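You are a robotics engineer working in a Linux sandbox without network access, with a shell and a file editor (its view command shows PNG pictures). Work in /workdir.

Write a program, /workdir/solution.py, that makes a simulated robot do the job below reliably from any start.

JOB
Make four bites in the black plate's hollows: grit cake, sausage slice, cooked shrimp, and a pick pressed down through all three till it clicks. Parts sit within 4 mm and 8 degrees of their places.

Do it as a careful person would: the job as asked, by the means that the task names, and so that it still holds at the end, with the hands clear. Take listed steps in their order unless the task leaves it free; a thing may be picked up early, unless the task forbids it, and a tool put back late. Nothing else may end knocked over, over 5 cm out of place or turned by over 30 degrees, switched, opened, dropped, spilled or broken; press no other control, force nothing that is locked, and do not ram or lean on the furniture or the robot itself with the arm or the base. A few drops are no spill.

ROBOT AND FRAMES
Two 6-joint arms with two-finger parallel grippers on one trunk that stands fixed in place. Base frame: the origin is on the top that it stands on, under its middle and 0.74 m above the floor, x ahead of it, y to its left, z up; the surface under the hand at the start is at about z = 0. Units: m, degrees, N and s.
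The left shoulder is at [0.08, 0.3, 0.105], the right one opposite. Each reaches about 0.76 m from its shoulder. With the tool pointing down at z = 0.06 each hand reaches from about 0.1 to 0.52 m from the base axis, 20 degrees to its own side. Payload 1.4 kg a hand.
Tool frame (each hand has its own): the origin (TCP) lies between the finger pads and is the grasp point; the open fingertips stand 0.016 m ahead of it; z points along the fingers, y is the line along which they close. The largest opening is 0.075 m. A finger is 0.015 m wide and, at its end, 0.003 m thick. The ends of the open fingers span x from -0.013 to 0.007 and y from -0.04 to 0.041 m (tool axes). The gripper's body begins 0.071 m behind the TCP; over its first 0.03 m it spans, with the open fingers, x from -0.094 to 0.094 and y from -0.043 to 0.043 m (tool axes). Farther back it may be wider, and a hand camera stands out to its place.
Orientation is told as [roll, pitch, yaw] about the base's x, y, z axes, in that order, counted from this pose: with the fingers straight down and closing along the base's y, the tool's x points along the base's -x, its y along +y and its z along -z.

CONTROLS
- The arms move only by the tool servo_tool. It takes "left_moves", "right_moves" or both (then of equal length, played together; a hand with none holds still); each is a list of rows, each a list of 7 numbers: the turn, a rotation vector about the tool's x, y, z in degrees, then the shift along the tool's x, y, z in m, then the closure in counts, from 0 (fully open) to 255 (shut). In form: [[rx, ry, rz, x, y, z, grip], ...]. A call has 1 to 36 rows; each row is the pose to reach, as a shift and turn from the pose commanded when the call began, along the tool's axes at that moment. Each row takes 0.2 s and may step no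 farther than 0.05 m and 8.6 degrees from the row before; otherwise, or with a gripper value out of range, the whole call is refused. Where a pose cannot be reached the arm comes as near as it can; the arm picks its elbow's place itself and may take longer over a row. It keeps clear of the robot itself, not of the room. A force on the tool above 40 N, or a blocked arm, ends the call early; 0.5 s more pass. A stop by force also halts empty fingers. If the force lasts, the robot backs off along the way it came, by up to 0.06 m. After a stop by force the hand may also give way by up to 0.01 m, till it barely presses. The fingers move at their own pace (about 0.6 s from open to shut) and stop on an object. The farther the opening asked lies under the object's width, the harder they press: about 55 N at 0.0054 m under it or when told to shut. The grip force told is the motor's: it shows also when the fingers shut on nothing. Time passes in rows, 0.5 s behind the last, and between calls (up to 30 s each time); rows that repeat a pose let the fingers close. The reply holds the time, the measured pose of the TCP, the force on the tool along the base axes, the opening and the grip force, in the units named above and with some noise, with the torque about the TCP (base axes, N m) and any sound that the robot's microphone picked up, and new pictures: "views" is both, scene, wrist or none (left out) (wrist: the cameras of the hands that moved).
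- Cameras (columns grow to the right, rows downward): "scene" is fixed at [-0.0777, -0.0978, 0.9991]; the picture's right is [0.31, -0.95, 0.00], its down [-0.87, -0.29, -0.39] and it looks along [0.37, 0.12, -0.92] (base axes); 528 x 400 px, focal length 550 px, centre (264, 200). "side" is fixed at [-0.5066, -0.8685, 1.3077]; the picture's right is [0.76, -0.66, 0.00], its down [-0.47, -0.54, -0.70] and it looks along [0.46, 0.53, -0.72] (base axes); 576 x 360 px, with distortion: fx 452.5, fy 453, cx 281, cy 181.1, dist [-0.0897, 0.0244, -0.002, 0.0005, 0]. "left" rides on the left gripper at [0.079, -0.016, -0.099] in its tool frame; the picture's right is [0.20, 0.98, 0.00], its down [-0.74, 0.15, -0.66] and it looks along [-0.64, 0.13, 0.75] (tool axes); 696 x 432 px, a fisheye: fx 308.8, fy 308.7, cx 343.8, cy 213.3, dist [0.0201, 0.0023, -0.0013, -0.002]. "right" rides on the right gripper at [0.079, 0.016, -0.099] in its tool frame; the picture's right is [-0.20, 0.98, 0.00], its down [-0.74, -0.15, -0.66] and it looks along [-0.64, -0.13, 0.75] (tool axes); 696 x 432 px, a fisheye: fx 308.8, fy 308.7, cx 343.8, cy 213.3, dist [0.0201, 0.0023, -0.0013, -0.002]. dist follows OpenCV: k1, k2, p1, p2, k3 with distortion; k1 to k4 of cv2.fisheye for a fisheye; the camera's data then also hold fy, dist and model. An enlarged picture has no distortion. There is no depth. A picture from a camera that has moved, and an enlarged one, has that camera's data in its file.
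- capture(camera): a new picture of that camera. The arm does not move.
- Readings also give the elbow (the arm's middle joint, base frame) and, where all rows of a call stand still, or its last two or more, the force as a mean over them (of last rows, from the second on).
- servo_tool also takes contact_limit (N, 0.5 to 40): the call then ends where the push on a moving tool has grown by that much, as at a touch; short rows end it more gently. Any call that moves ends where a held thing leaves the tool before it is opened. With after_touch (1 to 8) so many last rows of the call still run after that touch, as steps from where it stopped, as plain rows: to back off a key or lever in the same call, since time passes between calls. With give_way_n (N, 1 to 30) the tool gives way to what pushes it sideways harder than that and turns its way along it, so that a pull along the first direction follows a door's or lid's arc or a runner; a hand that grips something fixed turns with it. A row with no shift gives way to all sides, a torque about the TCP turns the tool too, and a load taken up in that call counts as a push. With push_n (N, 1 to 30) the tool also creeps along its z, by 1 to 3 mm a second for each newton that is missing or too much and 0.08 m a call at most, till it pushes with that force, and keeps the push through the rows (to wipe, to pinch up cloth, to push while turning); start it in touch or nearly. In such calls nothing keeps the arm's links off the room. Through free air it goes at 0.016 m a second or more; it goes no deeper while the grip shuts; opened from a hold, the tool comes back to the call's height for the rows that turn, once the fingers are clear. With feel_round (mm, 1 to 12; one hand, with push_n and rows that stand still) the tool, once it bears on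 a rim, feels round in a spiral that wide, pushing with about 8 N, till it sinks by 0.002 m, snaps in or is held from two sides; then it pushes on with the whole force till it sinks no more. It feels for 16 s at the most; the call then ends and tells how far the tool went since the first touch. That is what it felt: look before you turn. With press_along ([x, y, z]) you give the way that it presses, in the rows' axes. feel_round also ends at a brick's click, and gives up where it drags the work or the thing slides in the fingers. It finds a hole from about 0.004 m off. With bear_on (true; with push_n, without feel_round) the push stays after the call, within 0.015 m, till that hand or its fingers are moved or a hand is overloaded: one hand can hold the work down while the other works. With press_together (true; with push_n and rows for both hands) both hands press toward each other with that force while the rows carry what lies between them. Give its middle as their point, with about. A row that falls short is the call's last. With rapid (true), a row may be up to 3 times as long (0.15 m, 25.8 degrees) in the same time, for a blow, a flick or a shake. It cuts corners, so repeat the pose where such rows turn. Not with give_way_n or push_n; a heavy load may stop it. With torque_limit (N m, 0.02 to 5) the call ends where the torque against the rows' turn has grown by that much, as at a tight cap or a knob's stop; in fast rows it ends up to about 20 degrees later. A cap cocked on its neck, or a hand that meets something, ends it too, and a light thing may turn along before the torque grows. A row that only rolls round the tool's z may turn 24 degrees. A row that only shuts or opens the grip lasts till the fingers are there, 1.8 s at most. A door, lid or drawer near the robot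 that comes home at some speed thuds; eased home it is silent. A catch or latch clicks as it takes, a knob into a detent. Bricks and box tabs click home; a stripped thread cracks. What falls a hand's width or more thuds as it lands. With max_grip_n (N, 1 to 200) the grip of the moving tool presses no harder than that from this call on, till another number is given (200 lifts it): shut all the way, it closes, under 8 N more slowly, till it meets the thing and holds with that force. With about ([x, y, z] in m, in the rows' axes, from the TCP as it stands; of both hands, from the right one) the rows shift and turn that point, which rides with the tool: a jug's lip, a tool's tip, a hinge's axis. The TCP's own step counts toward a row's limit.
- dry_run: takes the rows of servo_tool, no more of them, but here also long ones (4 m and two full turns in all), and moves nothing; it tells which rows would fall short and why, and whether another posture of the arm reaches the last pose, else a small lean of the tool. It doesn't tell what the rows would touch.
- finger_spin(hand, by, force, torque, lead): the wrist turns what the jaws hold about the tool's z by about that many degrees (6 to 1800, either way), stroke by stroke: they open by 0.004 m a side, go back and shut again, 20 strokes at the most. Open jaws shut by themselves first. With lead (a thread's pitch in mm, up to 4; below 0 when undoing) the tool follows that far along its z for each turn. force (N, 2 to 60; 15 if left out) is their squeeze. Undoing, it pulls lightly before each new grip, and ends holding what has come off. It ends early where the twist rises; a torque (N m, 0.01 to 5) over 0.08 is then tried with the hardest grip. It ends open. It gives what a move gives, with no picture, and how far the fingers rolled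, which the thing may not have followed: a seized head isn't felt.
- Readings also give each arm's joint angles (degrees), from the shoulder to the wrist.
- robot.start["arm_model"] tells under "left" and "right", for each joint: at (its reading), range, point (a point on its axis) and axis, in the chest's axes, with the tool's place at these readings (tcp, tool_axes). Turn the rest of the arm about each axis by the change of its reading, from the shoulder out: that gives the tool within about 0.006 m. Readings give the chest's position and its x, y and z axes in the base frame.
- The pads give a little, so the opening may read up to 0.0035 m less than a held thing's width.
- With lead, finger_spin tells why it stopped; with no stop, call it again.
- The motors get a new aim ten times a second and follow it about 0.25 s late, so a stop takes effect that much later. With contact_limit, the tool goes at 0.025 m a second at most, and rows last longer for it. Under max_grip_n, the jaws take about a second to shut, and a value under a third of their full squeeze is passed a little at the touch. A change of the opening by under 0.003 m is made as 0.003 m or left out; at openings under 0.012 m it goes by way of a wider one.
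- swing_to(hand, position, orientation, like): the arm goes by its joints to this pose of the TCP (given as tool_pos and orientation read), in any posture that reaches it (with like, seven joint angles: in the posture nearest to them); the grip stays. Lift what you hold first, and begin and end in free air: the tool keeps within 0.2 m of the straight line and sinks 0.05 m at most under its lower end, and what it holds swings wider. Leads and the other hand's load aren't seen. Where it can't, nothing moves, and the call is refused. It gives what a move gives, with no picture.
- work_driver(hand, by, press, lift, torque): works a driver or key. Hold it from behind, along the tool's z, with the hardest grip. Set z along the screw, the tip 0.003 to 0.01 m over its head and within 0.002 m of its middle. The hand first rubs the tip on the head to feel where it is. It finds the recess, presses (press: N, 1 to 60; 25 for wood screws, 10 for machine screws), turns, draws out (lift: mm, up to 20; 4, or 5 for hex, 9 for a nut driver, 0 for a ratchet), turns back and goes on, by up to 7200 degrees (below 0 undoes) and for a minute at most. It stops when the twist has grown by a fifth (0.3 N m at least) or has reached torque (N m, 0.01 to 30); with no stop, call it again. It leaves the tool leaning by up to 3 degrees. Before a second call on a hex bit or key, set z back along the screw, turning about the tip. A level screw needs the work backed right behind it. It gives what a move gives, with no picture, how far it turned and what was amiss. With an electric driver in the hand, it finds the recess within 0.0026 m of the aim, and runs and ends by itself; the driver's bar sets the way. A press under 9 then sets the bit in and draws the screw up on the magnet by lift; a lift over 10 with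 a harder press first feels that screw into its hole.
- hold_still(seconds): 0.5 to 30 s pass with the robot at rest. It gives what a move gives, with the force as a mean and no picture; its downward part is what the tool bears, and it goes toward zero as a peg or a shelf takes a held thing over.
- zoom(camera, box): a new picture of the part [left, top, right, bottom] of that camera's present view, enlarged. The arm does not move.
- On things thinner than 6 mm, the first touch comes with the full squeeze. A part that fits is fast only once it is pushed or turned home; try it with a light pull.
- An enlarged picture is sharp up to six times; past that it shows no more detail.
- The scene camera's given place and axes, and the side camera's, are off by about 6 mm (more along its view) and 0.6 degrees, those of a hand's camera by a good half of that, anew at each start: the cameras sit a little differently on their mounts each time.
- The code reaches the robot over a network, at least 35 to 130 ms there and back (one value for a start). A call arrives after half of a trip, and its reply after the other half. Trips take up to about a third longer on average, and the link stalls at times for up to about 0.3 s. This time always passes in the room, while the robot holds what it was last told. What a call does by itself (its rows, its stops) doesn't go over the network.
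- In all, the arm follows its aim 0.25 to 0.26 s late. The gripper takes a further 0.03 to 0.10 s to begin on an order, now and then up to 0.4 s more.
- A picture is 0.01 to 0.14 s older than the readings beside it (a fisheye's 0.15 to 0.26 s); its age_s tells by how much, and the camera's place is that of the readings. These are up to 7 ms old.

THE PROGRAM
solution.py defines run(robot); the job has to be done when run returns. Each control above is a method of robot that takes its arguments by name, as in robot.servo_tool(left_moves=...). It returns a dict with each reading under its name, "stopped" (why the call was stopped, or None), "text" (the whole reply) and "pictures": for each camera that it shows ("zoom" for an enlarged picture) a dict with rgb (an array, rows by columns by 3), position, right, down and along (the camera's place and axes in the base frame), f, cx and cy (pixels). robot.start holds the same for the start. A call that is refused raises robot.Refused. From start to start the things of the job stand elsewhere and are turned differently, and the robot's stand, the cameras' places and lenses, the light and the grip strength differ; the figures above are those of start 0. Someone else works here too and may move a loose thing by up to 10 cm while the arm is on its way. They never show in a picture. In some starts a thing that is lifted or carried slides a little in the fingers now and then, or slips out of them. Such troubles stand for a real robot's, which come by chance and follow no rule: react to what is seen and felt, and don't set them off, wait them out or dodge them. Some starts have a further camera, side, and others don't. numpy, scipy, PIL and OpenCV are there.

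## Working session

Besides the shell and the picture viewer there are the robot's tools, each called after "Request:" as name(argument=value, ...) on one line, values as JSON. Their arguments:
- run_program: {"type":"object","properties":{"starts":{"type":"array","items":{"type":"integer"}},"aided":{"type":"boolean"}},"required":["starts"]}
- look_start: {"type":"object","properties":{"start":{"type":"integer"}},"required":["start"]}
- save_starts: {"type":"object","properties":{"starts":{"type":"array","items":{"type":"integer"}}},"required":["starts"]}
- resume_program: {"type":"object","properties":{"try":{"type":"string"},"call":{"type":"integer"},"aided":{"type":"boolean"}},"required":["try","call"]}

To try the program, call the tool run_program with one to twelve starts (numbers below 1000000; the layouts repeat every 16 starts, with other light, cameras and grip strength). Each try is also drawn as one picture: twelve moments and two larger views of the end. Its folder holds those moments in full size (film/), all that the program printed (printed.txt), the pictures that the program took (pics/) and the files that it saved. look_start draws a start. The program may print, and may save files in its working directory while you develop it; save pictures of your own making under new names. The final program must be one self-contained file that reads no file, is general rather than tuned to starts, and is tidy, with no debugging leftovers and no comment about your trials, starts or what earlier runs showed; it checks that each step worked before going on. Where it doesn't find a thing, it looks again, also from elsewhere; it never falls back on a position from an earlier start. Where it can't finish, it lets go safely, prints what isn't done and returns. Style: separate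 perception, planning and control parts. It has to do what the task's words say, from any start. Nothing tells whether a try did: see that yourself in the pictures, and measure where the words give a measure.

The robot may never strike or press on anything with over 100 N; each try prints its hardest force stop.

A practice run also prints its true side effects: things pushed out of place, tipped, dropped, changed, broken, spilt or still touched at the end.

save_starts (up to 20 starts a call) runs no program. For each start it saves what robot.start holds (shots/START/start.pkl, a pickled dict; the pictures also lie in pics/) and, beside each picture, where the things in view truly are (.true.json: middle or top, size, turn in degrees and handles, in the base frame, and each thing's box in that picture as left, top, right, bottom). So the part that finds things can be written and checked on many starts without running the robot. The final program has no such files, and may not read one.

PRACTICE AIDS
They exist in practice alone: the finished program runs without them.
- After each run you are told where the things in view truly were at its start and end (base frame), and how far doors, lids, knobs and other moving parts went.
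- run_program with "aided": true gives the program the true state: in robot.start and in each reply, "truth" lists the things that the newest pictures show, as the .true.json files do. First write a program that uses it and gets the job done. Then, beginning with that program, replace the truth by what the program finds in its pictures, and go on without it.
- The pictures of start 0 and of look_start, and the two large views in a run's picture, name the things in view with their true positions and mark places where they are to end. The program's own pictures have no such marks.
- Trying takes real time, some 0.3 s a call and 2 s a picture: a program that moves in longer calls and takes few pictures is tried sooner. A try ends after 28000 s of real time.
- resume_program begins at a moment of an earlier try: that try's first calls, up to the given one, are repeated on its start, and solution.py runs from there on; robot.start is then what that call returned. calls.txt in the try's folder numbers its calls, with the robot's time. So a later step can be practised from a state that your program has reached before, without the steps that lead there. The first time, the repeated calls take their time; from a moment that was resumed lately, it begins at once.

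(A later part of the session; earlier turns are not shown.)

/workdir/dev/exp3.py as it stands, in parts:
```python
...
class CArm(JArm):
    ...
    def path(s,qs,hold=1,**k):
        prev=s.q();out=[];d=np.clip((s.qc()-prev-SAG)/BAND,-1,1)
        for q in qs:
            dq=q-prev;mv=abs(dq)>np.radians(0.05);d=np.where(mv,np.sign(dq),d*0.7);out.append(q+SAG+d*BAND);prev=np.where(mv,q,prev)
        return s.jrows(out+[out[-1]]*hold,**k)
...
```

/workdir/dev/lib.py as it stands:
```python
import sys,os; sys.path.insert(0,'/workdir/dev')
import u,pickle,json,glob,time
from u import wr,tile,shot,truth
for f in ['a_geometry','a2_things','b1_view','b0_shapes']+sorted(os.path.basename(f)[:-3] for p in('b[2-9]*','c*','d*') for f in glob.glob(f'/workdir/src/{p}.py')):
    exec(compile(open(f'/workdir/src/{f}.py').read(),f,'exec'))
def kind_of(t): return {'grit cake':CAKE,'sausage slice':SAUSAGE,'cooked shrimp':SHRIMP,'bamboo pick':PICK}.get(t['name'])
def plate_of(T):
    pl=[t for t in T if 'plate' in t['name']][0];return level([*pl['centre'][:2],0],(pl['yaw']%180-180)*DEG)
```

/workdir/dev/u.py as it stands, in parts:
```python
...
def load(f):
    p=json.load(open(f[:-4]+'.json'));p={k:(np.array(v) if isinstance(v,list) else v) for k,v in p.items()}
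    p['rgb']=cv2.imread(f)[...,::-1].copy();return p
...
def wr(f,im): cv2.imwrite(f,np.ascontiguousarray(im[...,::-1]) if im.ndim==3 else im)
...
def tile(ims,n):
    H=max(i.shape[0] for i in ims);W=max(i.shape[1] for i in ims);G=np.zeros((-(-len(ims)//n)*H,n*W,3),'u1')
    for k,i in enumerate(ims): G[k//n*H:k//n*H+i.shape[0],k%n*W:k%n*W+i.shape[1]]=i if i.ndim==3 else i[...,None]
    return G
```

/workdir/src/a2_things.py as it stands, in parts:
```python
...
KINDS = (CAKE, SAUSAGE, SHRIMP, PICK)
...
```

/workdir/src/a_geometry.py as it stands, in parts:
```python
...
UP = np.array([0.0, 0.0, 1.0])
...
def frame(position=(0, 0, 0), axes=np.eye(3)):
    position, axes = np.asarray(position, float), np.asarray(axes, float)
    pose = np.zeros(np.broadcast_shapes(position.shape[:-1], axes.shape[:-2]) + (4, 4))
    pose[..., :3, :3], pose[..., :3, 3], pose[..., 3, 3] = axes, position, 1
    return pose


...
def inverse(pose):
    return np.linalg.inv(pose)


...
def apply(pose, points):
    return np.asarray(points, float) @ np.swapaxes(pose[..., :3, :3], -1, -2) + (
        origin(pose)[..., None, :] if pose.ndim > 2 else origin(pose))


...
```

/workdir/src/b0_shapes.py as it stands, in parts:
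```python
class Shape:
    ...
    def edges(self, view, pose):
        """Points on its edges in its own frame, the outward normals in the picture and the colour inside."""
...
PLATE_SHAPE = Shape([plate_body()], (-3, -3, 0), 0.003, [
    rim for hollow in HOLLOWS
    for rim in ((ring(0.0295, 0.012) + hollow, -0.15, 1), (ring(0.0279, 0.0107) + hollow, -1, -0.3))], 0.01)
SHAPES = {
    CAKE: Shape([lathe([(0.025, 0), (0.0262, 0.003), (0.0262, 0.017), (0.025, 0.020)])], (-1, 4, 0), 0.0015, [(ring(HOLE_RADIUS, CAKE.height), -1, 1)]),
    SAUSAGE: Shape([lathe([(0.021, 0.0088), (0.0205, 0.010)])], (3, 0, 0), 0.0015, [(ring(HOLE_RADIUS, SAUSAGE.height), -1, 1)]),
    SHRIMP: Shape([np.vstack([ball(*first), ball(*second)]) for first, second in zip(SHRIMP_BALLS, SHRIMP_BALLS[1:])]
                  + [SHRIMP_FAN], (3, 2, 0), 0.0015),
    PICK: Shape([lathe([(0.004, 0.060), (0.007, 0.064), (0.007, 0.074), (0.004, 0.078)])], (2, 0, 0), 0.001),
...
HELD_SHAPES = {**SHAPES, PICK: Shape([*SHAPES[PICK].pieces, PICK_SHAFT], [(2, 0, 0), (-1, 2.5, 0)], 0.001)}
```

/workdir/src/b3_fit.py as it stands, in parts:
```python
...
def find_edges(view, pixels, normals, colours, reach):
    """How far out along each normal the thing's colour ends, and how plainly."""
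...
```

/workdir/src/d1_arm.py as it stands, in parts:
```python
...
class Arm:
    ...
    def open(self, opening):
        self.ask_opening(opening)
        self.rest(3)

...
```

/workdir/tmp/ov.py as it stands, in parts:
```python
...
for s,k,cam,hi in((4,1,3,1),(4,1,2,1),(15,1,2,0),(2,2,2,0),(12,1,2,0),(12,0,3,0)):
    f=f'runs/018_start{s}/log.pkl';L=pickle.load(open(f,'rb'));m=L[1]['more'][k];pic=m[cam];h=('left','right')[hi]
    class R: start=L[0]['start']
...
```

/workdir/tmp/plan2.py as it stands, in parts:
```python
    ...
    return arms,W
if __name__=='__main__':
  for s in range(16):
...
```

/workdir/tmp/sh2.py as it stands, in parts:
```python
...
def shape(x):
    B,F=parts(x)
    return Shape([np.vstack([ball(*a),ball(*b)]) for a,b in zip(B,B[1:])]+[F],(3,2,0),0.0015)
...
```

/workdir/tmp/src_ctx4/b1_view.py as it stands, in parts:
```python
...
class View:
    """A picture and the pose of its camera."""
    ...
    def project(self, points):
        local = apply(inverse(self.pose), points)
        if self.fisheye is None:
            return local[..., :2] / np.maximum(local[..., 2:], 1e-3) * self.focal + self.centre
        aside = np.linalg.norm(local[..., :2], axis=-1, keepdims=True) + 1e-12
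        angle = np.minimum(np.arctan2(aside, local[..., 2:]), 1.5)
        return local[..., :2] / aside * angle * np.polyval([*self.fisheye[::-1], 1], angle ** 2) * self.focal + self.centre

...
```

```bash
cd /workdir; head -120 runs/020_start0/trace.txt | cut -c1-170; head -8 runs/020_start0/printed.txt | cut -c1-250
```

```text
6 13   measure pick [0.331 -0.268 0.005] d [-1.6 0.5 0.2 -0.0] sup 0.91 cand 1.00 vs true [1.9 0.6 0.2] tilt 3
7 13   measure pick [0.292 -0.243 0.005] d [0.3 0.2 0.1 -0.0] sup 0.91 cand 1.00 vs true [1.8 0.9 0.1] tilt 3
8 13   measure pick [0.254 -0.217 0.005] d [0.6 0.1 0.1 -0.0] sup 0.89 cand 1.00 vs true [1.6 0.2 0.1] tilt 3
9 13   measure grit [0.005 0.150 -0.001] d [1.1 0.4 -0.8 -0.0] sup 0.89 cand 1.00 vs true [1.3 -1.1 -0.8] tilt 0
10 13   measure grit [0.122 0.068 -0.001] d [0.8 0.7 -0.6 -0.0] sup 0.86 cand 1.00 vs true [1.2 -1.2 -0.6] tilt 0
11 13   measure saus [0.105 0.172 0.000] d [-0.6 2.5 0.0 0.0] sup 0.88 cand 0.99 vs true [1.4 -0.8 0.0] tilt 0
12 13   measure saus [0.386 0.430 -0.000] d [1.5 2.1 -0.1 -0.0] sup 0.88 cand 0.99 vs true [-0.7 -1.3 -0.1] tilt 0
13 13   measure pick [0.370 -0.293 0.005] d [1.2 -0.7 0.0 0.0] sup 0.91 cand 0.96 vs true [25.7 40.2 0.0] tilt 3
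14 13   measure grit [0.257 0.269 -0.000] d [4.0 3.0 -0.1 0.0] sup 0.89 cand 0.95 vs true [0.6 -1.5 -0.1] tilt 0
15 13   measure saus [0.169 -0.106 0.001] d [1.1 0.7 0.5 -0.0] sup 0.90 cand 0.91 vs true [0.1 -1.1 0.5] tilt 0
16 13   measure shri [0.407 0.035 0.004] d [3.0 0.5 -0.0 1.7] sup 0.87 cand 0.80 vs true [0.8 -0.5 -0.0] tilt 0 yaw -0
17 13   measure shri [0.413 0.113 0.004] d [3.7 -0.7 0.1 6.2] sup 0.87 cand 0.78 vs true [-1.4 -0.5 0.1] tilt 0 yaw -1
18 13   measure saus [0.405 0.568 -0.000] d [2.1 5.3 -0.0 0.0] sup 0.39 cand 0.74 vs true [-139.5 12.2 -0.0] tilt 0
19 13   measure shri [0.403 -0.043 0.004] d [1.3 0.2 0.2 -7.2] sup 0.83 cand 0.71 vs true [0.1 0.9 0.2] tilt 0 yaw -0
20 13   measure pick [0.379 0.605 0.005] d [-1.2 -8.5 -0.1 -0.0] sup 0.30 cand 0.69 vs true [-824.9 95.5 -0.1] tilt 3
21 13   measure shri [0.167 -0.107 0.004] d [-0.4 1.1 0.3 1.0] sup 0.56 cand 0.69 vs true [72.3 -232.3 0.3] tilt 0 yaw 152
22 13   measure shri [0.103 0.172 0.004] d [0.2 0.7 0.4 -6.1] sup 0.60 cand 0.69 vs true [29.6 -312.2 0.4] tilt 0 yaw -19
23 13   measure shri [0.383 0.429 0.004] d [-0.4 1.0 -0.0 -8.8] sup 0.66 cand 0.66 vs true [-237.3 -41.9 -0.0] tilt 0 yaw -22
24 13   measure shri [0.417 0.191 0.004] d [0.6 0.3 0.3 0.6] sup 0.87 cand 0.65 vs true [-1.0 0.8 0.3] tilt 0 yaw -0
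25 13   measure saus [0.400 0.634 -0.000] d [-4.2 -8.3 -0.1 -0.0] sup 0.35 cand 0.65 vs true [-205.2 5.1 -0.1] tilt 0
26 13   measure saus [-0.082 0.109 0.000] d [0.6 -0.1 0.0 -0.0] sup 0.07 cand 0.63 vs true [70.9 -186.2 0.0] tilt 0
27 13   measure pick [0.366 0.516 0.005] d [0.1 2.9 -0.1 -0.0] sup 0.41 cand 0.60 vs true [-735.4 85.1 -0.1] tilt 3
28 13   measure saus [0.257 -0.216 0.000] d [2.8 -1.9 0.0 -0.0] sup 0.26 cand 0.55 vs true [-84.6 88.9 0.0] tilt 0
29 13   measure saus [0.413 0.115 -0.000] d [2.2 1.4 -0.1 -0.0] sup 0.60 cand 0.49 vs true [46.7 308.3 -0.1] tilt 0
30 13   measure saus [-0.054 0.040 0.000] d [5.1 5.9 0.0 0.0] sup 0.10 cand 0.48 vs true [138.8 -155.1 0.0] tilt 0
31 13   measure saus [0.375 -0.294 0.000] d [-3.6 1.6 0.1 -0.0] sup 0.32 cand 0.47 vs true [-11.6 209.8 0.1] tilt 0
32 13   measure pick [0.676 0.018 0.005] d [0.4 1.4 -0.0 -0.0] sup 0.45 cand 0.45 vs true [-296.5 335.3 -0.0] tilt 3
33 13   measure saus [0.066 -0.300 -0.000] d [0.4 2.8 -0.0 0.0] sup 0.19 cand 0.44 vs true [6.1 -99.3 -0.0] tilt 0
34 13   measure saus [0.303 0.145 -0.000] d [-6.7 -3.6 -0.0 -0.0] sup 0.18 cand 0.44 vs true [21.3 198.0 -0.0] tilt 0
35 13   measure pick [0.379 0.570 0.005] d [-3.1 -2.8 -0.0 -0.0] sup 0.26 cand 0.43 vs true [-790.2 96.4 -0.0] tilt 3
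35 13 survey plate [0.283 0.008 -0.000] -92.1 card [0.495 -0.001 0.000] [3, 3, 4, 4] spots 12
51 50 calib [1.9 0.7 1.2 1.0 0.7 2.3 1.5] plate d [-7.4 5.5 0.0 0.0 0.0 0.2] off [-0.1 0.1 0.4 0.5 1.1 -0.8]
68 85 calib [1.9 1.3 2.0 0.9 0.7 1.6 1.0] plate d [0.2 3.8 0.0 0.0 0.0 -0.2] off [-0.0 -0.1 -0.0 -2.4 -0.2 -1.0]
72 91   measure saus [0.165 -0.298 0.000] d [-0.9 -1.3 0.1 0.0] sup 0.89 cand 1.00 vs true [0.6 -0.2 0.1] tilt 0
73 91   measure saus [0.405 0.568 -0.000] d [0.7 5.2 -0.0 0.0] sup 0.37 cand 0.75 vs true [-139.4 12.4 -0.0] tilt 0
74 91   measure pick [0.379 0.605 0.005] d [-2.8 -8.8 -0.0 -0.0] sup 0.28 cand 0.69 vs true [-824.7 95.3 -0.0] tilt 3
75 91   measure shri [0.167 -0.107 0.004] d [-0.4 1.1 0.3 -0.3] sup 0.57 cand 0.69 vs true [72.3 -232.2 0.3] tilt 0 yaw 151
76 91   measure shri [0.103 0.172 0.004] d [0.2 0.7 0.5 -6.7] sup 0.60 cand 0.68 vs true [29.6 -312.2 0.5] tilt 0 yaw -20
77 91   measure shri [0.383 0.428 0.004] d [-0.4 1.0 0.0 -7.9] sup 0.63 cand 0.67 vs true [-237.3 -42.0 0.0] tilt 0 yaw -21
78 91   measure shri [0.163 -0.298 0.004] d [0.3 0.3 0.3 13.0] sup 0.53 cand 0.66 vs true [263.6 -229.0 0.3] tilt 0 yaw 92
79 91   measure saus [0.400 0.635 -0.000] d [-4.4 -9.0 -0.1 -0.0] sup 0.32 cand 0.65 vs true [-206.0 4.8 -0.1] tilt 0
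80 91   measure saus [0.470 -0.454 -0.000] d [-0.4 -4.4 -0.0 -0.0] sup 0.24 cand 0.65 vs true [145.3 310.3 -0.0] tilt 0
81 91   measure saus [-0.086 0.111 0.000] d [-1.1 -1.9 0.0 -0.0] sup 0.06 cand 0.62 vs true [69.8 -189.4 0.0] tilt 0
82 91   measure pick [0.365 0.516 0.005] d [-0.2 2.8 0.0 0.0] sup 0.35 cand 0.60 vs true [-735.3 84.7 0.0] tilt 3
83 91   measure saus [0.257 -0.216 0.000] d [2.8 -1.5 0.0 -0.0] sup 0.21 cand 0.57 vs true [-85.1 88.9 0.0] tilt 0
84 91   measure saus [0.310 -0.464 -0.000] d [6.0 -0.1 -0.0 0.0] sup 0.30 cand 0.56 vs true [160.4 150.7 -0.0] tilt 0
85 91   measure saus [0.413 0.115 -0.000] d [2.2 1.4 -0.0 -0.0] sup 0.62 cand 0.48 vs true [46.6 308.4 -0.0] tilt 0
86 91   measure saus [-0.054 0.040 0.000] d [5.3 4.4 0.0 -0.0] sup 0.10 cand 0.48 vs true [138.8 -154.9 0.0] tilt 0
87 91   measure pick [0.379 0.570 0.005] d [-3.0 -2.8 -0.0 -0.0] sup 0.23 cand 0.43 vs true [-790.2 96.5 -0.0] tilt 3
88 91   measure shri [0.168 -0.299 0.003] d [-1.2 -0.9 -1.5 -25.7] sup 0.45 cand 0.69 vs true [264.7 -224.4 -1.5] tilt 0 yaw -151
89 91   measure shri [0.274 -0.623 0.004] d [0.3 1.3 0.3 -23.6] sup 0.22 cand 0.51 vs true [583.8 -106.1 0.3] tilt 0 yaw 19
90 91   measure saus [0.182 -0.591 -0.000] d [-0.0 1.2 -0.1 0.0] sup 0.18 cand 0.48 vs true [292.7 28.0 -0.1] tilt 0
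91 91   measure shri [0.083 -0.618 0.004] d [-4.7 -6.2 0.2 5.7] sup 0.35 cand 0.45 vs true [586.4 -297.1 0.2] tilt 0 yaw -167
92 91   measure grit [0.295 -0.602 0.000] d [4.1 2.2 0.1 0.0] sup 0.16 cand 0.43 vs true [664.8 196.2 0.1] tilt 0
93 91   measure saus [0.291 -0.673 -0.000] d [3.3 -5.1 -0.1 -0.0] sup 0.10 cand 0.40 vs true [370.0 139.2 -0.1] tilt 0
97 99   measure saus [0.405 0.567 0.000] d [0.0 4.8 0.0 0.0] sup 0.38 cand 0.75 vs true [-139.0 11.6 0.0] tilt 0
98 99   measure pick [0.379 0.605 0.005] d [-1.3 -8.8 -0.1 -0.0] sup 0.31 cand 0.69 vs true [-824.7 95.3 -0.1] tilt 3
99 99   measure shri [0.103 0.172 0.005] d [0.2 0.6 0.5 -17.7] sup 0.60 cand 0.69 vs true [29.7 -312.2 0.5] tilt 0 yaw -19
100 99   measure shri [0.167 -0.107 0.004] d [-0.4 1.1 0.3 2.0] sup 0.58 cand 0.68 vs true [72.3 -232.2 0.3] tilt 0 yaw 153
101 99   measure saus [0.400 0.634 -0.000] d [-4.3 -9.1 -0.1 -0.0] sup 0.32 cand 0.68 vs true [-205.9 4.9 -0.1] tilt 0
102 99   measure shri [0.166 -0.297 0.004] d [-0.1 -0.4 0.3 28.8] sup 0.49 cand 0.67 vs true [262.7 -226.3 0.3] tilt 0 yaw -84
103 99   measure shri [0.383 0.428 0.004] d [-0.4 0.9 0.1 -8.0] sup 0.63 cand 0.67 vs true [-237.2 -42.0 0.1] tilt 0 yaw -21
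104 99   measure saus [-0.077 0.110 -0.000] d [5.7 0.4 -0.0 0.0] sup 0.06 cand 0.63 vs true [70.2 -181.1 -0.0] tilt 0
105 99   measure pick [0.379 0.515 0.005] d [6.4 2.4 0.0 -0.0] sup 0.41 cand 0.59 vs true [-735.4 98.9 0.0] tilt 3
106 99   measure saus [0.257 -0.216 0.000] d [4.2 -3.5 0.0 -0.0] sup 0.25 cand 0.53 vs true [-84.6 88.9 0.0] tilt 0
107 99   measure saus [0.413 0.115 -0.000] d [2.2 1.4 -0.0 -0.0] sup 0.64 cand 0.51 vs true [46.7 308.4 -0.0] tilt 0
108 99   measure saus [0.347 -0.125 0.000] d [-2.0 -6.1 0.0 -0.0] sup 0.17 cand 0.49 vs true [12.3 177.9 0.0] tilt 0
109 99   measure saus [-0.053 0.040 0.000] d [5.7 5.2 0.0 -0.0] sup 0.13 cand 0.49 vs true [139.5 -154.5 0.0] tilt 0
110 99   measure pick [0.676 0.017 0.005] d [0.5 -0.6 -0.0 -0.0] sup 0.46 cand 0.46 vs true [-296.0 335.4 -0.0] tilt 3
111 99   measure pick [0.366 0.570 0.005] d [2.0 -2.5 0.0 0.0] sup 0.43 cand 0.44 vs true [-790.0 83.4 0.0] tilt 3
112 99   measure pick [0.576 0.145 0.005] d [-0.7 -5.1 -0.0 -0.0] sup 0.62 cand 0.42 vs true [-419.7 230.6 -0.0] tilt 3
113 99   measure saus [0.308 0.139 -0.000] d [2.6 -9.4 -0.0 0.0] sup 0.19 cand 0.42 vs true [26.8 203.0 -0.0] tilt 0
114 99   measure shri [0.166 -0.299 0.003] d [-1.1 -2.4 -0.7 -19.9] sup 0.36 cand 0.71 vs true [264.7 -225.8 -0.7] tilt 0 yaw 179
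115 99   measure saus [0.377 -0.302 0.000] d [5.2 5.0 0.3 0.0] sup 0.23 cand 0.61 vs true [-3.0 211.5 0.3] tilt 0
116 99   measure saus [0.255 -0.121 0.000] d [5.3 3.2 0.0 -0.0] sup 0.07 cand 0.53 vs true [12.4 86.1 0.0] tilt 0
117 99   measure saus [0.305 -0.105 0.000] d [-0.3 4.9 0.0 -0.0] sup 0.09 cand 0.43 vs true [-6.1 135.3 0.0] tilt 0
118 99   measure saus [0.254 -0.222 -0.000] d [7.4 -2.5 -0.3 0.0] sup 0.19 cand 0.42 vs true [-79.5 86.2 -0.3] tilt 0
119 99   measure saus [0.629 -0.057 0.000] d [0.7 -1.0 0.1 -0.0] sup 0.23 cand 0.41 vs true [-66.1 456.9 0.1] tilt 0
123 107   measure saus [0.405 0.568 0.000] d [2.0 5.2 0.0 0.0] sup 0.39 cand 0.76 vs true [-139.4 12.1 0.0] tilt 0
124 107   measure pick [0.379 0.605 0.005] d [-1.3 -8.6 -0.1 -0.0] sup 0.32 cand 0.69 vs true [-824.9 95.4 -0.1] tilt 3
125 107   measure shri [0.103 0.171 0.004] d [0.2 2.0 0.3 -33.6] sup 0.56 cand 0.68 vs true [29.8 -312.2 0.3] tilt 0 yaw -10
126 107   measure shri [0.383 0.428 0.004] d [-0.4 0.9 0.0 -6.8] sup 0.63 cand 0.67 vs true [-237.2 -42.0 0.0] tilt 0 yaw -20
127 107   measure saus [0.400 0.634 -0.000] d [-4.2 -8.0 -0.1 -0.0] sup 0.32 cand 0.66 vs true [-205.5 5.0 -0.1] tilt 0
128 107   measure pick [0.366 0.516 0.005] d [0.5 2.6 -0.0 -0.0] sup 0.43 cand 0.59 vs true [-735.2 85.5 -0.0] tilt 3
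129 107   measure saus [-0.081 0.108 0.000] d [1.7 0.0 0.0 0.0] sup 0.08 cand 0.59 vs true [72.2 -185.1 0.0] tilt 0
130 107   measure saus [-0.061 0.028 0.000] d [-3.8 -4.6 0.1 -0.0] sup 0.15 cand 0.51 vs true [151.0 -162.0 0.1] tilt 0
131 107   measure pick [0.676 0.017 0.005] d [0.5 -0.7 -0.0 -0.0] sup 0.46 cand 0.50 vs true [-295.9 335.4 -0.0] tilt 3
132 107   measure saus [0.413 0.115 -0.000] d [2.2 1.4 -0.0 -0.0] sup 0.60 cand 0.49 vs true [46.6 308.4 -0.0] tilt 0
133 107   measure saus [0.376 -0.294 0.000] d [-3.3 1.4 0.1 -0.0] sup 0.30 cand 0.45 vs true [-11.4 210.1 0.1] tilt 0
134 107   measure saus [0.196 -0.009 -0.000] d [4.5 6.3 -0.0 0.0] sup 0.22 cand 0.45 vs true [-98.0 22.7 -0.0] tilt 0
135 107   measure pick [0.379 0.570 0.005] d [-3.1 -1.4 0.0 -0.0] sup 0.23 cand 0.43 vs true [-790.2 96.4 0.0] tilt 3
136 107   measure saus [0.307 0.141 -0.000] d [-3.1 -7.5 -0.0 -0.0] sup 0.17 cand 0.43 vs true [25.0 201.7 -0.0] tilt 0
137 107   measure saus [-0.160 0.332 -0.000] d [-3.3 2.4 -0.0 -0.0] sup 0.09 cand 0.41 vs true [-149.1 -271.7 -0.0] tilt 0
138 107   measure saus [0.405 -0.045 -0.001] d [0.6 -0.1 -0.6 0.0] sup 0.61 cand 0.41 vs true [-69.3 233.0 -0.6] tilt 0
139 107   measure shri [0.101 0.161 0.007] d [-3.2 -5.1 2.9 8.5] sup 0.47 cand 0.71 vs true [-38.1 -313.4 2.9] tilt 0 yaw -58
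140 107   measure shri [0.162 -0.295 0.004] d [-3.8 1.6 -0.3 -22.1] sup 0.40 cand 0.69 vs true [260.8 -230.2 -0.3] tilt 0 yaw -159
141 107   measure shri [0.377 0.413 0.004] d [-6.1 -5.9 -0.4 -2.3] sup 0.61 cand 0.64 vs true [-221.3 -47.0 -0.4] tilt 0 yaw 69
142 107   measure saus [0.343 -0.261 -0.000] d [7.4 -2.5 -0.0 0.0] sup 0.24 cand 0.62 vs true [-43.7 176.1 -0.0] tilt 0
143 107   measure saus [0.253 -0.210 0.000] d [7.9 -1.9 0.0 -0.0] sup 0.17 cand 0.60 vs true [-90.5 84.8 0.0] tilt 0
144 107   measure grit [0.221 0.384 -0.001] d [-2.4 4.7 -1.2 0.0] sup 0.89 cand 0.59 vs true [4.0 -0.9 -1.2] tilt 0
145 107   measure saus [0.016 -0.029 0.000] d [-0.1 5.8 0.0 -0.0] sup 0.19 cand 0.54 vs true [-71.4 -156.6 0.0] tilt 0
146 107   measure saus [0.375 0.411 -0.000] d [5.3 2.9 -0.1 -0.0] sup 0.54 cand 0.53 vs true [18.3 -11.8 -0.1] tilt 0
147 107   measure saus [0.078 0.253 0.000] d [-2.9 1.4 0.0 -0.0] sup 0.25 cand 0.52 vs true [-78.9 -31.5 0.0] tilt 0
148 107   measure saus [0.302 -0.052 -0.000] d [-6.6 -5.4 -0.1 -0.0] sup 0.13 cand 0.49 vs true [-58.7 130.1 -0.1] tilt 0
149 107   measure shri [0.091 -0.639 0.004] d [1.1 -11.9 0.2 4.2] sup 0.71 cand 0.49 vs true [606.8 -289.0 0.2] tilt 0 yaw 167
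150 107   measure saus [0.009 -0.524 0.000] d [3.1 -0.7 0.0 0.0] sup 0.20 cand 0.46 vs true [232.1 -148.2 0.0] tilt 0
151 107   measure saus [0.460 0.563 -0.000] d [2.7 -10.5 -0.3 0.0] sup 0.47 cand 0.46 vs true [-136.3 67.0 -0.3] tilt 0
152 107   measure shri [0.164 -0.108 0.006] d [-5.0 0.2 1.6 15.3] sup 0.45 cand 0.45 vs true [73.3 -235.2 1.6] tilt 0 yaw 154
153 107   measure saus [0.027 0.047 0.000] d [-5.8 2.3 0.0 0.0] sup 0.01 cand 0.45 vs true [128.9 -74.8 0.0] tilt 0
154 107   measure pick [0.070 0.114 0.005] d [-4.8 5.0 -0.4 0.0] sup 0.40 cand 0.43 vs true [-323.4 -195.9 -0.4] tilt 3
154 107 MOVE grit cake right [0.122 0.068 -0.001] -> 3 cost 0.1 lean 7
156 118   measure grit [0.122 0.068 -0.000] d [0.4 0.2 0.4 -0.0] sup 0.89 cand 0.86 vs true [1.0 -0.9 -0.2] tilt 0
158 122   settle [-0.2 1.4 0.6 0.3 -0.2 -0.2] calls 2
161 128   settle [0.5 0.5 0.7 0.0 -0.2 -0.2] calls 3
162 131   shut 0.0449 3.2 N
164 133   held grit d(tool) [-5.2 -0.4 5.9 -0.7 -2.4 0.1] sup 0.67 tilt 2.3 vs true [1.7 5.4 -5.4] tilt 0
166 137   held grit d(tool) [-1.1 -0.3 0.9 0.0 -1.4 -0.0] sup 0.66 tilt 1.8 vs true [-3.6 4.3 -5.3] tilt 2
166 137   plate d [0.2 0.7 0.5 0.1 0.0 -0.0] sup 0.76
171 147   settle [0.0 0.4 0.9 0.2 0.0 -0.1] calls 5
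172 149   settle [-1.2 -0.1 0.4 0.0 0.2 -0.2] calls 1
  !! 452 585.7 servo_tool ["left hand out of reach, approached as far as the arm can: row 1 (row 1: the arm would meet the robot's body; short by 0.006 m and 1.0 degrees)"] None
Setback: the left arm stopped: out of reach.
  !! 651 672.0 servo_tool ["left hand out of reach, approached as far as the arm can: row 2 (row 2: the arm would meet the robot's body; short by 0.013 m and 1.0 degrees)"] None
Setback: the left arm stopped: out of reach.
  !! 855 754.7 servo_tool ["left hand out of reach, approached as far as the arm can: row 24 (row 24: the arm would meet the robot's body; short by 0.004 m and 1.0 degrees)"] None
Setback: the left arm stopped: out of reach.
  !! 979 810.4 servo_tool ["left hand out of reach, approached as far as the arm can: row 26 (row 26: the arm would meet the robot's body; short by 0.004 m and 1.0 degrees)"] None
Setback: the left arm stopped: out of reach.
```

```bash
cd /workdir; export OMP_NUM_THREADS=1; awk '$1>=172' runs/020_start0/trace.txt | grep -v "cand 0\.[3-9].*vs true \[-\?[0-9][0-9]" | grep -v "sup 0\.[0-5]" | head -32 | cut -c1-150; cat > dev/show.py <<'E'
import sys; sys.path.insert(0,"/workdir/dev")
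from lib import *
KN={k.name:k for k in KINDS}
def pic_at(run,n):
    fs=sorted(glob.glob(f'{run}/pics/*_zoom.png'),key=lambda f:int(os.path.basename(f).split('_')[0]))
    return u.load([f for f in fs if int(os.path.basename(f).split('_')[0])<=n+OFF][-1])
OFF=0
def view_of(run,l):
    p=pic_at(run,l['n']);v=View(p,l['pose']);v.hidden=np.unpackbits(l['hidden'])[:v.hidden.size].reshape(v.hidden.shape);v.colours=np.where(v.hidden[...,None],np.nan,v.colours);return v
def shape_of(l): return PLATE_SHAPE if l['tag']=='plate' else (HELD_SHAPES if l['tag']=='held' else SHAPES)[KN[l['kind']]]
def draw(v,shape,poses,size=460,crop=True,Z=2):
    im=np.uint8(np.clip(v.rgb*np.where(v.hidden[...,None],0.6,1.15),0,255));im=cv2.resize(im,None,fx=Z,fy=Z,interpolation=cv2.INTER_CUBIC);A=[]
    for pose,c in zip(poses,[(0,90,255),(0,255,0),(255,0,255)]):
        px=(v.project(apply(pose,shape.edges(v,pose)[0]))+0.5)*Z;A.append(px)
        for q in px: cv2.circle(im,np.int32(q).tolist(),2,c,-1)
    if crop:
        A=np.vstack(A);m=(A.min(0)+A.max(0))/2;h=np.ptp(A,axis=0).max()*0.65+10
        im=cv2.warpAffine(im,np.array([[1,0,h-m[0]],[0,1,h-m[1]]]),(int(2*h),int(2*h)))
    return cv2.resize(im,(size,size),interpolation=cv2.INTER_AREA)
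if __name__=='__main__':
    run=glob.glob(f'/workdir/runs/{sys.argv[1]}*')[0];L=pickle.load(open(run+'/log.pkl','rb'));ims=[]
    for n in map(int,sys.argv[2:]):
        for l in L:
            if l['n']==n and 'result' in l:
                im=draw(view_of(run,l),shape_of(l),[l['prior'],l['result']],crop=l['tag']!='plate');cv2.putText(im,'%d %s'%(n,l['tag']),(5,20),0,0.6,(255,255,255),2);ims.append(im)
    wr('/workdir/tmp/a.png',tile(ims,3))
E
ls runs/020_start0/pics | sed -n '300,304p'; grep -n "zoom" runs/020_start0/calls.txt | sed -n '135,142p'; python dev/show.py 020_start0 156 164 166 176 177
```

```text
172 149   settle [-1.2 -0.1 0.4 0.0 0.2 -0.2] calls 1
176 154   measure grit [0.276 -0.110 0.009] d [-3.0 -2.2 1.5 0.0] sup 0.87 cand 0.00 vs true [1.2 -1.0 1.5] tilt 0
176 154 LEFT LOOSE grit cake 3
176 154 MOVE grit cake right [0.276 -0.110 0.009] -> 3 cost 0.0 lean 7
178 156   measure grit [0.277 -0.110 0.008] d [0.8 -0.1 -0.8 -0.0] sup 0.88 cand 0.87 vs true [1.2 -0.2 0.7] tilt 0
179 159   settle [-0.0 -0.9 -1.0 -0.4 -0.1 0.1] calls 1
180 161   settle [0.2 0.4 0.8 0.1 -0.1 0.3] calls 1
181 164   shut 0.0449 3.6 N
183 166   held grit d(tool) [-4.7 -0.5 5.7 -0.1 -3.1 0.0] sup 0.68 tilt 2.6 vs true [-2.0 3.2 -4.2] tilt 0
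185 167   held grit d(tool) [-1.4 -0.2 1.4 0.0 -0.9 -0.0] sup 0.68 tilt 1.0 vs true [-2.1 4.0 -5.0] tilt 2
185 167   plate d [-0.1 -0.3 -0.5 -0.0 0.0 0.1] sup 0.72
188 173   settle [0.5 -0.2 0.9 -0.1 -0.3 0.1] calls 3
189 175   settle [-0.3 0.1 0.4 0.3 -0.1 -0.2] calls 1
193 180   measure grit [0.276 -0.111 0.008] d [-2.8 -2.6 1.5 0.0] sup 0.80 cand 0.00 vs true [1.6 -0.8 1.5] tilt 0
193 180 LEFT LOOSE grit cake 3
193 180 MOVE grit cake right [0.276 -0.111 0.008] -> 3 cost 0.0 lean 7
195 182   measure grit [0.277 -0.110 0.008] d [0.4 0.6 0.0 0.0] sup 0.83 cand 0.80 vs true [0.9 -0.4 1.5] tilt 0
196 184   settle [0.1 0.1 0.2 -0.1 -0.1 -0.1] calls 1
199 190   settle [-0.1 -0.2 -0.9 -0.3 -0.1 -0.2] calls 3
200 193   shut 0.0446 3.1 N
202 195   held grit d(tool) [-4.6 -0.5 5.7 -0.0 -2.4 0.0] sup 0.68 tilt 2.0 vs true [-1.6 2.4 -3.3] tilt 0
204 196   held grit d(tool) [-1.7 -0.2 1.8 0.0 -1.1 -0.0] sup 0.65 tilt 1.0 vs true [-2.9 3.3 -4.0] tilt 2
204 196   plate d [0.0 0.3 0.3 0.0 -0.0 -0.1] sup 0.73
205 199   settle [0.3 -0.0 0.6 0.1 -0.1 0.0] calls 1
206 201   settle [0.9 0.3 0.5 0.0 -0.0 -0.2] calls 1
210 206   measure grit [0.275 -0.111 0.009] d [-4.2 -2.5 2.0 -0.0] sup 0.88 cand 0.00 vs true [0.5 -0.2 3.0] tilt 6
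210 206 LEFT LOOSE grit cake 3
210 206 MOVE grit cake right [0.275 -0.111 0.009] -> 3 cost 0.0 lean 7
212 207   measure grit [0.275 -0.111 0.009] d [0.6 0.0 -0.4 -0.0] sup 0.85 cand 0.88 vs true [0.4 0.3 2.6] tilt 6
213 210   settle [1.0 0.1 -0.4 -0.1 -0.3 -0.4] calls 1
214 212   settle [0.6 -0.4 -0.8 -0.1 -0.1 -0.3] calls 1
215 215   shut 0.0436 5.2 N
1080_zoom.png
1081_zoom.json
1081_zoom.png
1082_zoom.json
1082_zoom.png
217:217 217.3 s zoom
219:219 218.8 s zoom
227:227 232.0 s zoom
229:229 233.7 s zoom
234:234 243.1 s zoom
236:236 244.6 s zoom
243:243 256.3 s zoom
245:245 257.9 s zoom
```

View /workdir/tmp/a.png

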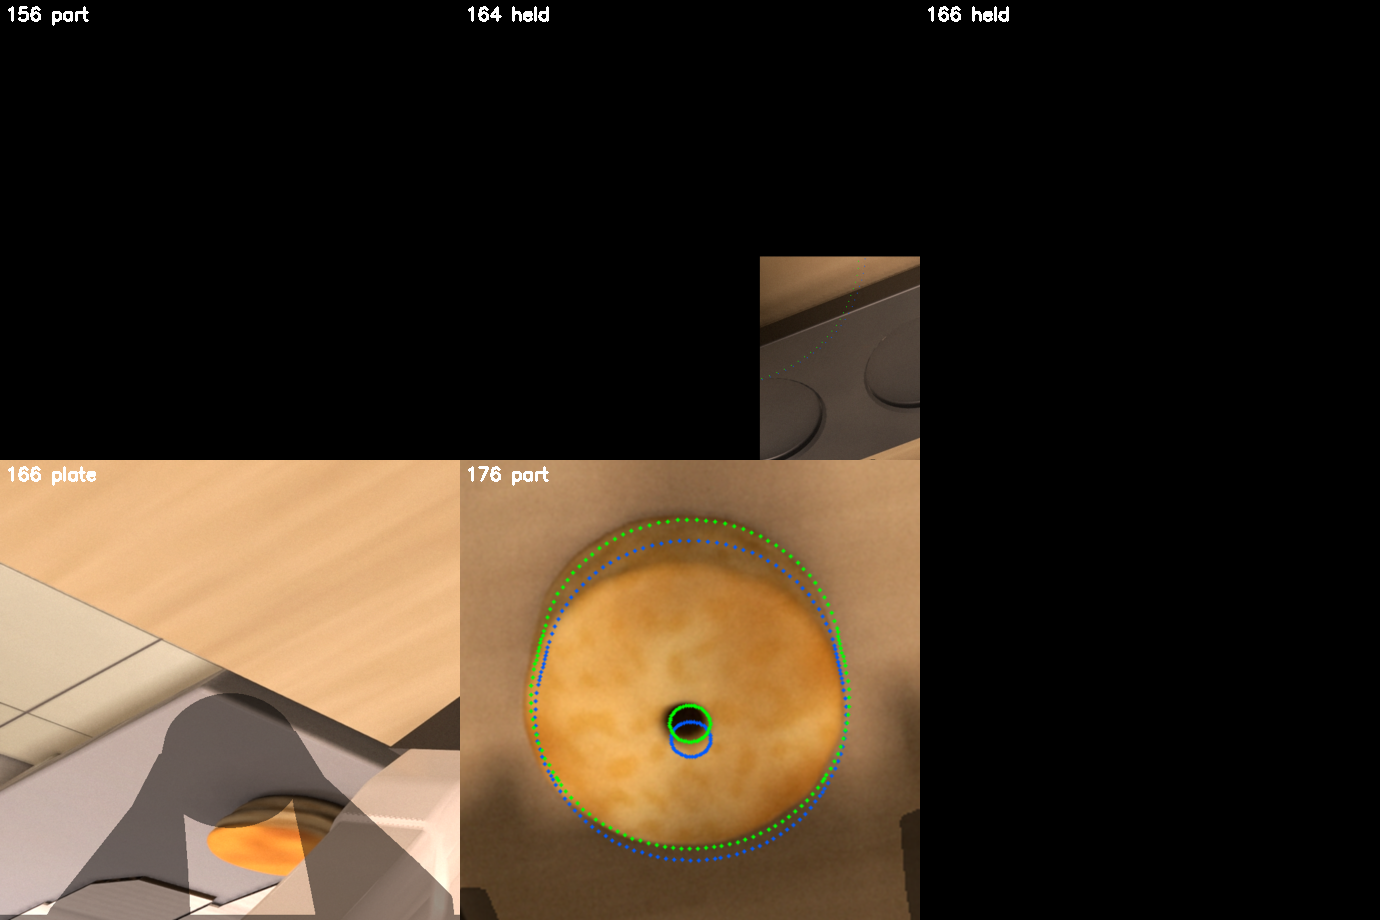

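```bash
cd /workdir; export OMP_NUM_THREADS=1; python - <<'E'
s=open('dev/show.py').read()
s=s.replace("""    return u.load([f for f in fs if int(os.path.basename(f).split('_')[0])<=n+OFF][-1])
OFF=0""","""    k=sum(1 for c in open(run+'/calls.txt').read().split('\\n') if c.endswith('zoom') and int(c.split()[0])<=n)
    return u.load(fs[k-1])""")
open('dev/show.py','w').write(s)
E
ls runs/020_start0/pics/*zoom.png | wc -l; grep -c zoom runs/020_start0/calls.txt; head -3 runs/020_start0/calls.txt; python dev/show.py 020_start0 156 164 166 176 183
```

```text
1931
1931
1 0.8 s swing_to
2 6.3 s servo_tool
3 7.1 s swing_to
```

View /workdir/tmp/a.png

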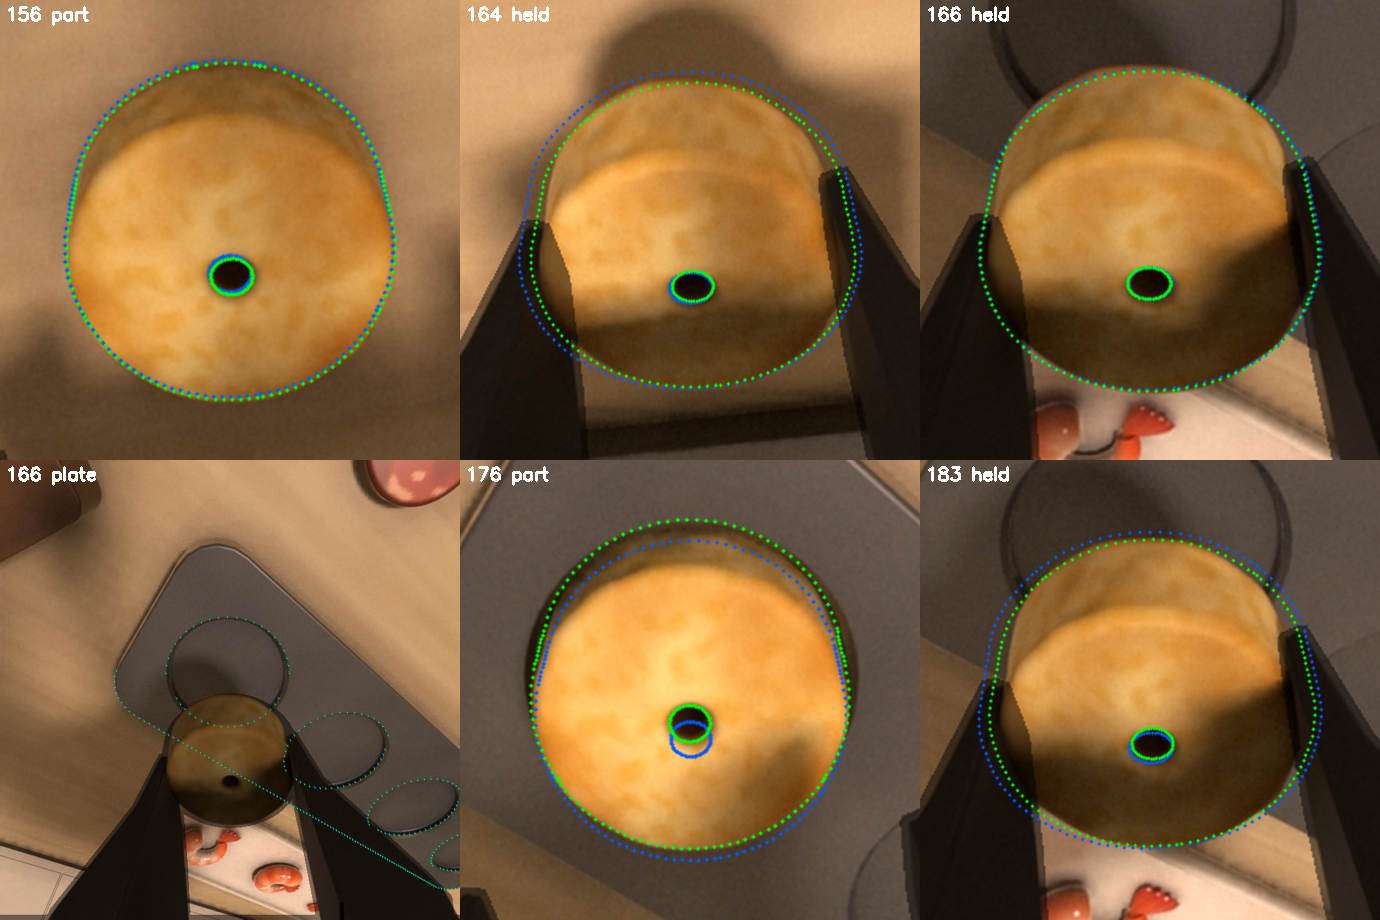

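```bash
cd /workdir; export OMP_NUM_THREADS=1; cat > tmp/sq.py <<'E'
import sys; sys.path.insert(0,"/workdir/dev")
from show import *
run=glob.glob(f'/workdir/runs/{sys.argv[1]}*')[0];L=pickle.load(open(run+'/log.pkl','rb'));ims=[];last=None
for l in L:
    if l['tag']=='held' and last['tag']=='part':
        v=view_of(run,l);sh=shape_of(l);pose=l['prior'];across=l['tool'][:3,1];ax=np.column_stack([np.cross(across,UP),across,UP]);G=frame(apply(pose,[0,0,KN[l['kind']].height/2]),ax)
        def mk(x): return G@frame([x[3],x[4],x[5]],np.diag(1+x[:3]))@inverse(G)@pose
        x=np.array([0,-.1,0,0,0,0.])
        for reach in(12,8,5,3,3):
            pts,nr,co=sh.edges(v,mk(x));px=v.project(apply(mk(x),pts));off,st=find_edges(v,px,nr,co,reach);m=st>0.25
            x=least_squares(lambda y:np.r_[(np.sum((v.project(apply(mk(y),pts))-px)*nr,-1)-off)[m],y[3:]/0.0002],x,loss='soft_l1',x_scale=[.01]*3+[.001]*3).x
        print(l['n'],l['kind'],x[:3].round(3),(x[3:]*1e3).round(1),m.mean().round(2))
        if len(ims)<6: ims.append(draw(v,sh,[pose,mk(x)]))
    last=l
wr('tmp/a.png',tile(ims,3))
E
python tmp/sq.py 020_start0; grep -E "MOVE|PLACED|LOOSE|shut" runs/020_start0/trace.txt | head -40 | cut -c1-100
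```

```text
164 grit cake [ 0.03  -0.111 -0.13 ] [1.  0.2 0.2] 0.77
183 grit cake [ 0.033 -0.117 -0.147] [0.6 0.3 0.2] 0.78
202 grit cake [ 0.027 -0.121 -0.142] [0.6 0.4 0.2] 0.78
217 grit cake [-0.073 -0.127  0.029] [-0.  0. -0.] 0.77
234 grit cake [ 0.033 -0.122 -0.144] [0.2 0.3 0.1] 0.77
252 grit cake [ 0.023 -0.13  -0.136] [0.3 0.3 0.2] 0.77
269 grit cake [ 0.028 -0.117 -0.141] [0.5 0.4 0.2] 0.79
285 grit cake [ 0.028 -0.127 -0.131] [0.6 0.2 0.2] 0.79
305 grit cake [-0.091 -0.065  0.047] [-0.7  0.  -0.4] 0.77
321 grit cake [-0.079 -0.031  0.028] [-0.3 -0.1 -0.2] 0.75
339 grit cake [ 0.026 -0.123 -0.14 ] [0.6 0.3 0.2] 0.79
357 grit cake [ 0.032 -0.113 -0.142] [0.3 0.3 0.2] 0.78
373 grit cake [ 0.031 -0.129 -0.147] [0.3 0.4 0.1] 0.77
388 grit cake [ 0.026 -0.113 -0.139] [0.4 0.3 0.2] 0.78
404 grit cake [ 0.031 -0.129 -0.145] [0.7 0.2 0.2] 0.79
420 grit cake [ 0.032 -0.129 -0.158] [0.  0.4 0. ] 0.78
437 grit cake [ 0.034 -0.109 -0.141] [ 0.3 -0.2  0.2] 0.77
154 107 MOVE grit cake right [0.122 0.068 -0.001] -> 3 cost 0.1 lean 7
162 131   shut 0.0449 3.2 N
176 154 LEFT LOOSE grit cake 3
176 154 MOVE grit cake right [0.276 -0.110 0.009] -> 3 cost 0.0 lean 7
181 164   shut 0.0449 3.6 N
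193 180 LEFT LOOSE grit cake 3
193 180 MOVE grit cake right [0.276 -0.111 0.008] -> 3 cost 0.0 lean 7
200 193   shut 0.0446 3.1 N
210 206 LEFT LOOSE grit cake 3
210 206 MOVE grit cake right [0.275 -0.111 0.009] -> 3 cost 0.0 lean 7
215 215   shut 0.0436 5.2 N
227 232 LEFT LOOSE grit cake 3
227 232 MOVE grit cake right [0.277 -0.111 0.008] -> 3 cost 0.0 lean 7
232 241   shut 0.0442 3.7 N
243 256 LEFT LOOSE grit cake 3
243 256 MOVE grit cake right [0.276 -0.111 0.008] -> 3 cost 0.0 lean 7
250 269   shut 0.0442 4.3 N
261 284 LEFT LOOSE grit cake 3
261 284 MOVE grit cake right [0.276 -0.111 0.009] -> 3 cost 0.0 lean 7
267 295   shut 0.0449 3.5 N
278 310 LEFT LOOSE grit cake 3
278 310 MOVE grit cake right [0.276 -0.111 0.008] -> 3 cost 0.0 lean 7
283 319   shut 0.0442 3.8 N
297 339 LEFT LOOSE grit cake 3
297 339 MOVE grit cake right [0.275 -0.112 0.009] -> 3 cost 0.0 lean 7
303 350   shut 0.0462 3.3 N
314 365 LEFT LOOSE grit cake 3
314 365 MOVE grit cake right [0.276 -0.111 0.008] -> 3 cost 0.0 lean 7
319 374   shut 0.0479 3.3 N
330 389 LEFT LOOSE grit cake 3
330 389 MOVE grit cake right [0.277 -0.110 0.008] -> 3 cost 0.0 lean 7
337 402   shut 0.0446 3.4 N
347 415 LEFT LOOSE grit cake 3
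347 415 MOVE grit cake right [0.277 -0.111 0.009] -> 3 cost 0.0 lean 7
355 430   shut 0.0449 3.5 N
366 445 LEFT LOOSE grit cake 3
366 445 MOVE grit cake right [0.276 -0.111 0.009] -> 3 cost 0.0 lean 7
371 454   shut 0.0442 4.3 N
381 467 LEFT LOOSE grit cake 3
381 467 MOVE grit cake right [0.276 -0.110 0.009] -> 3 cost 0.0 lean 7
```

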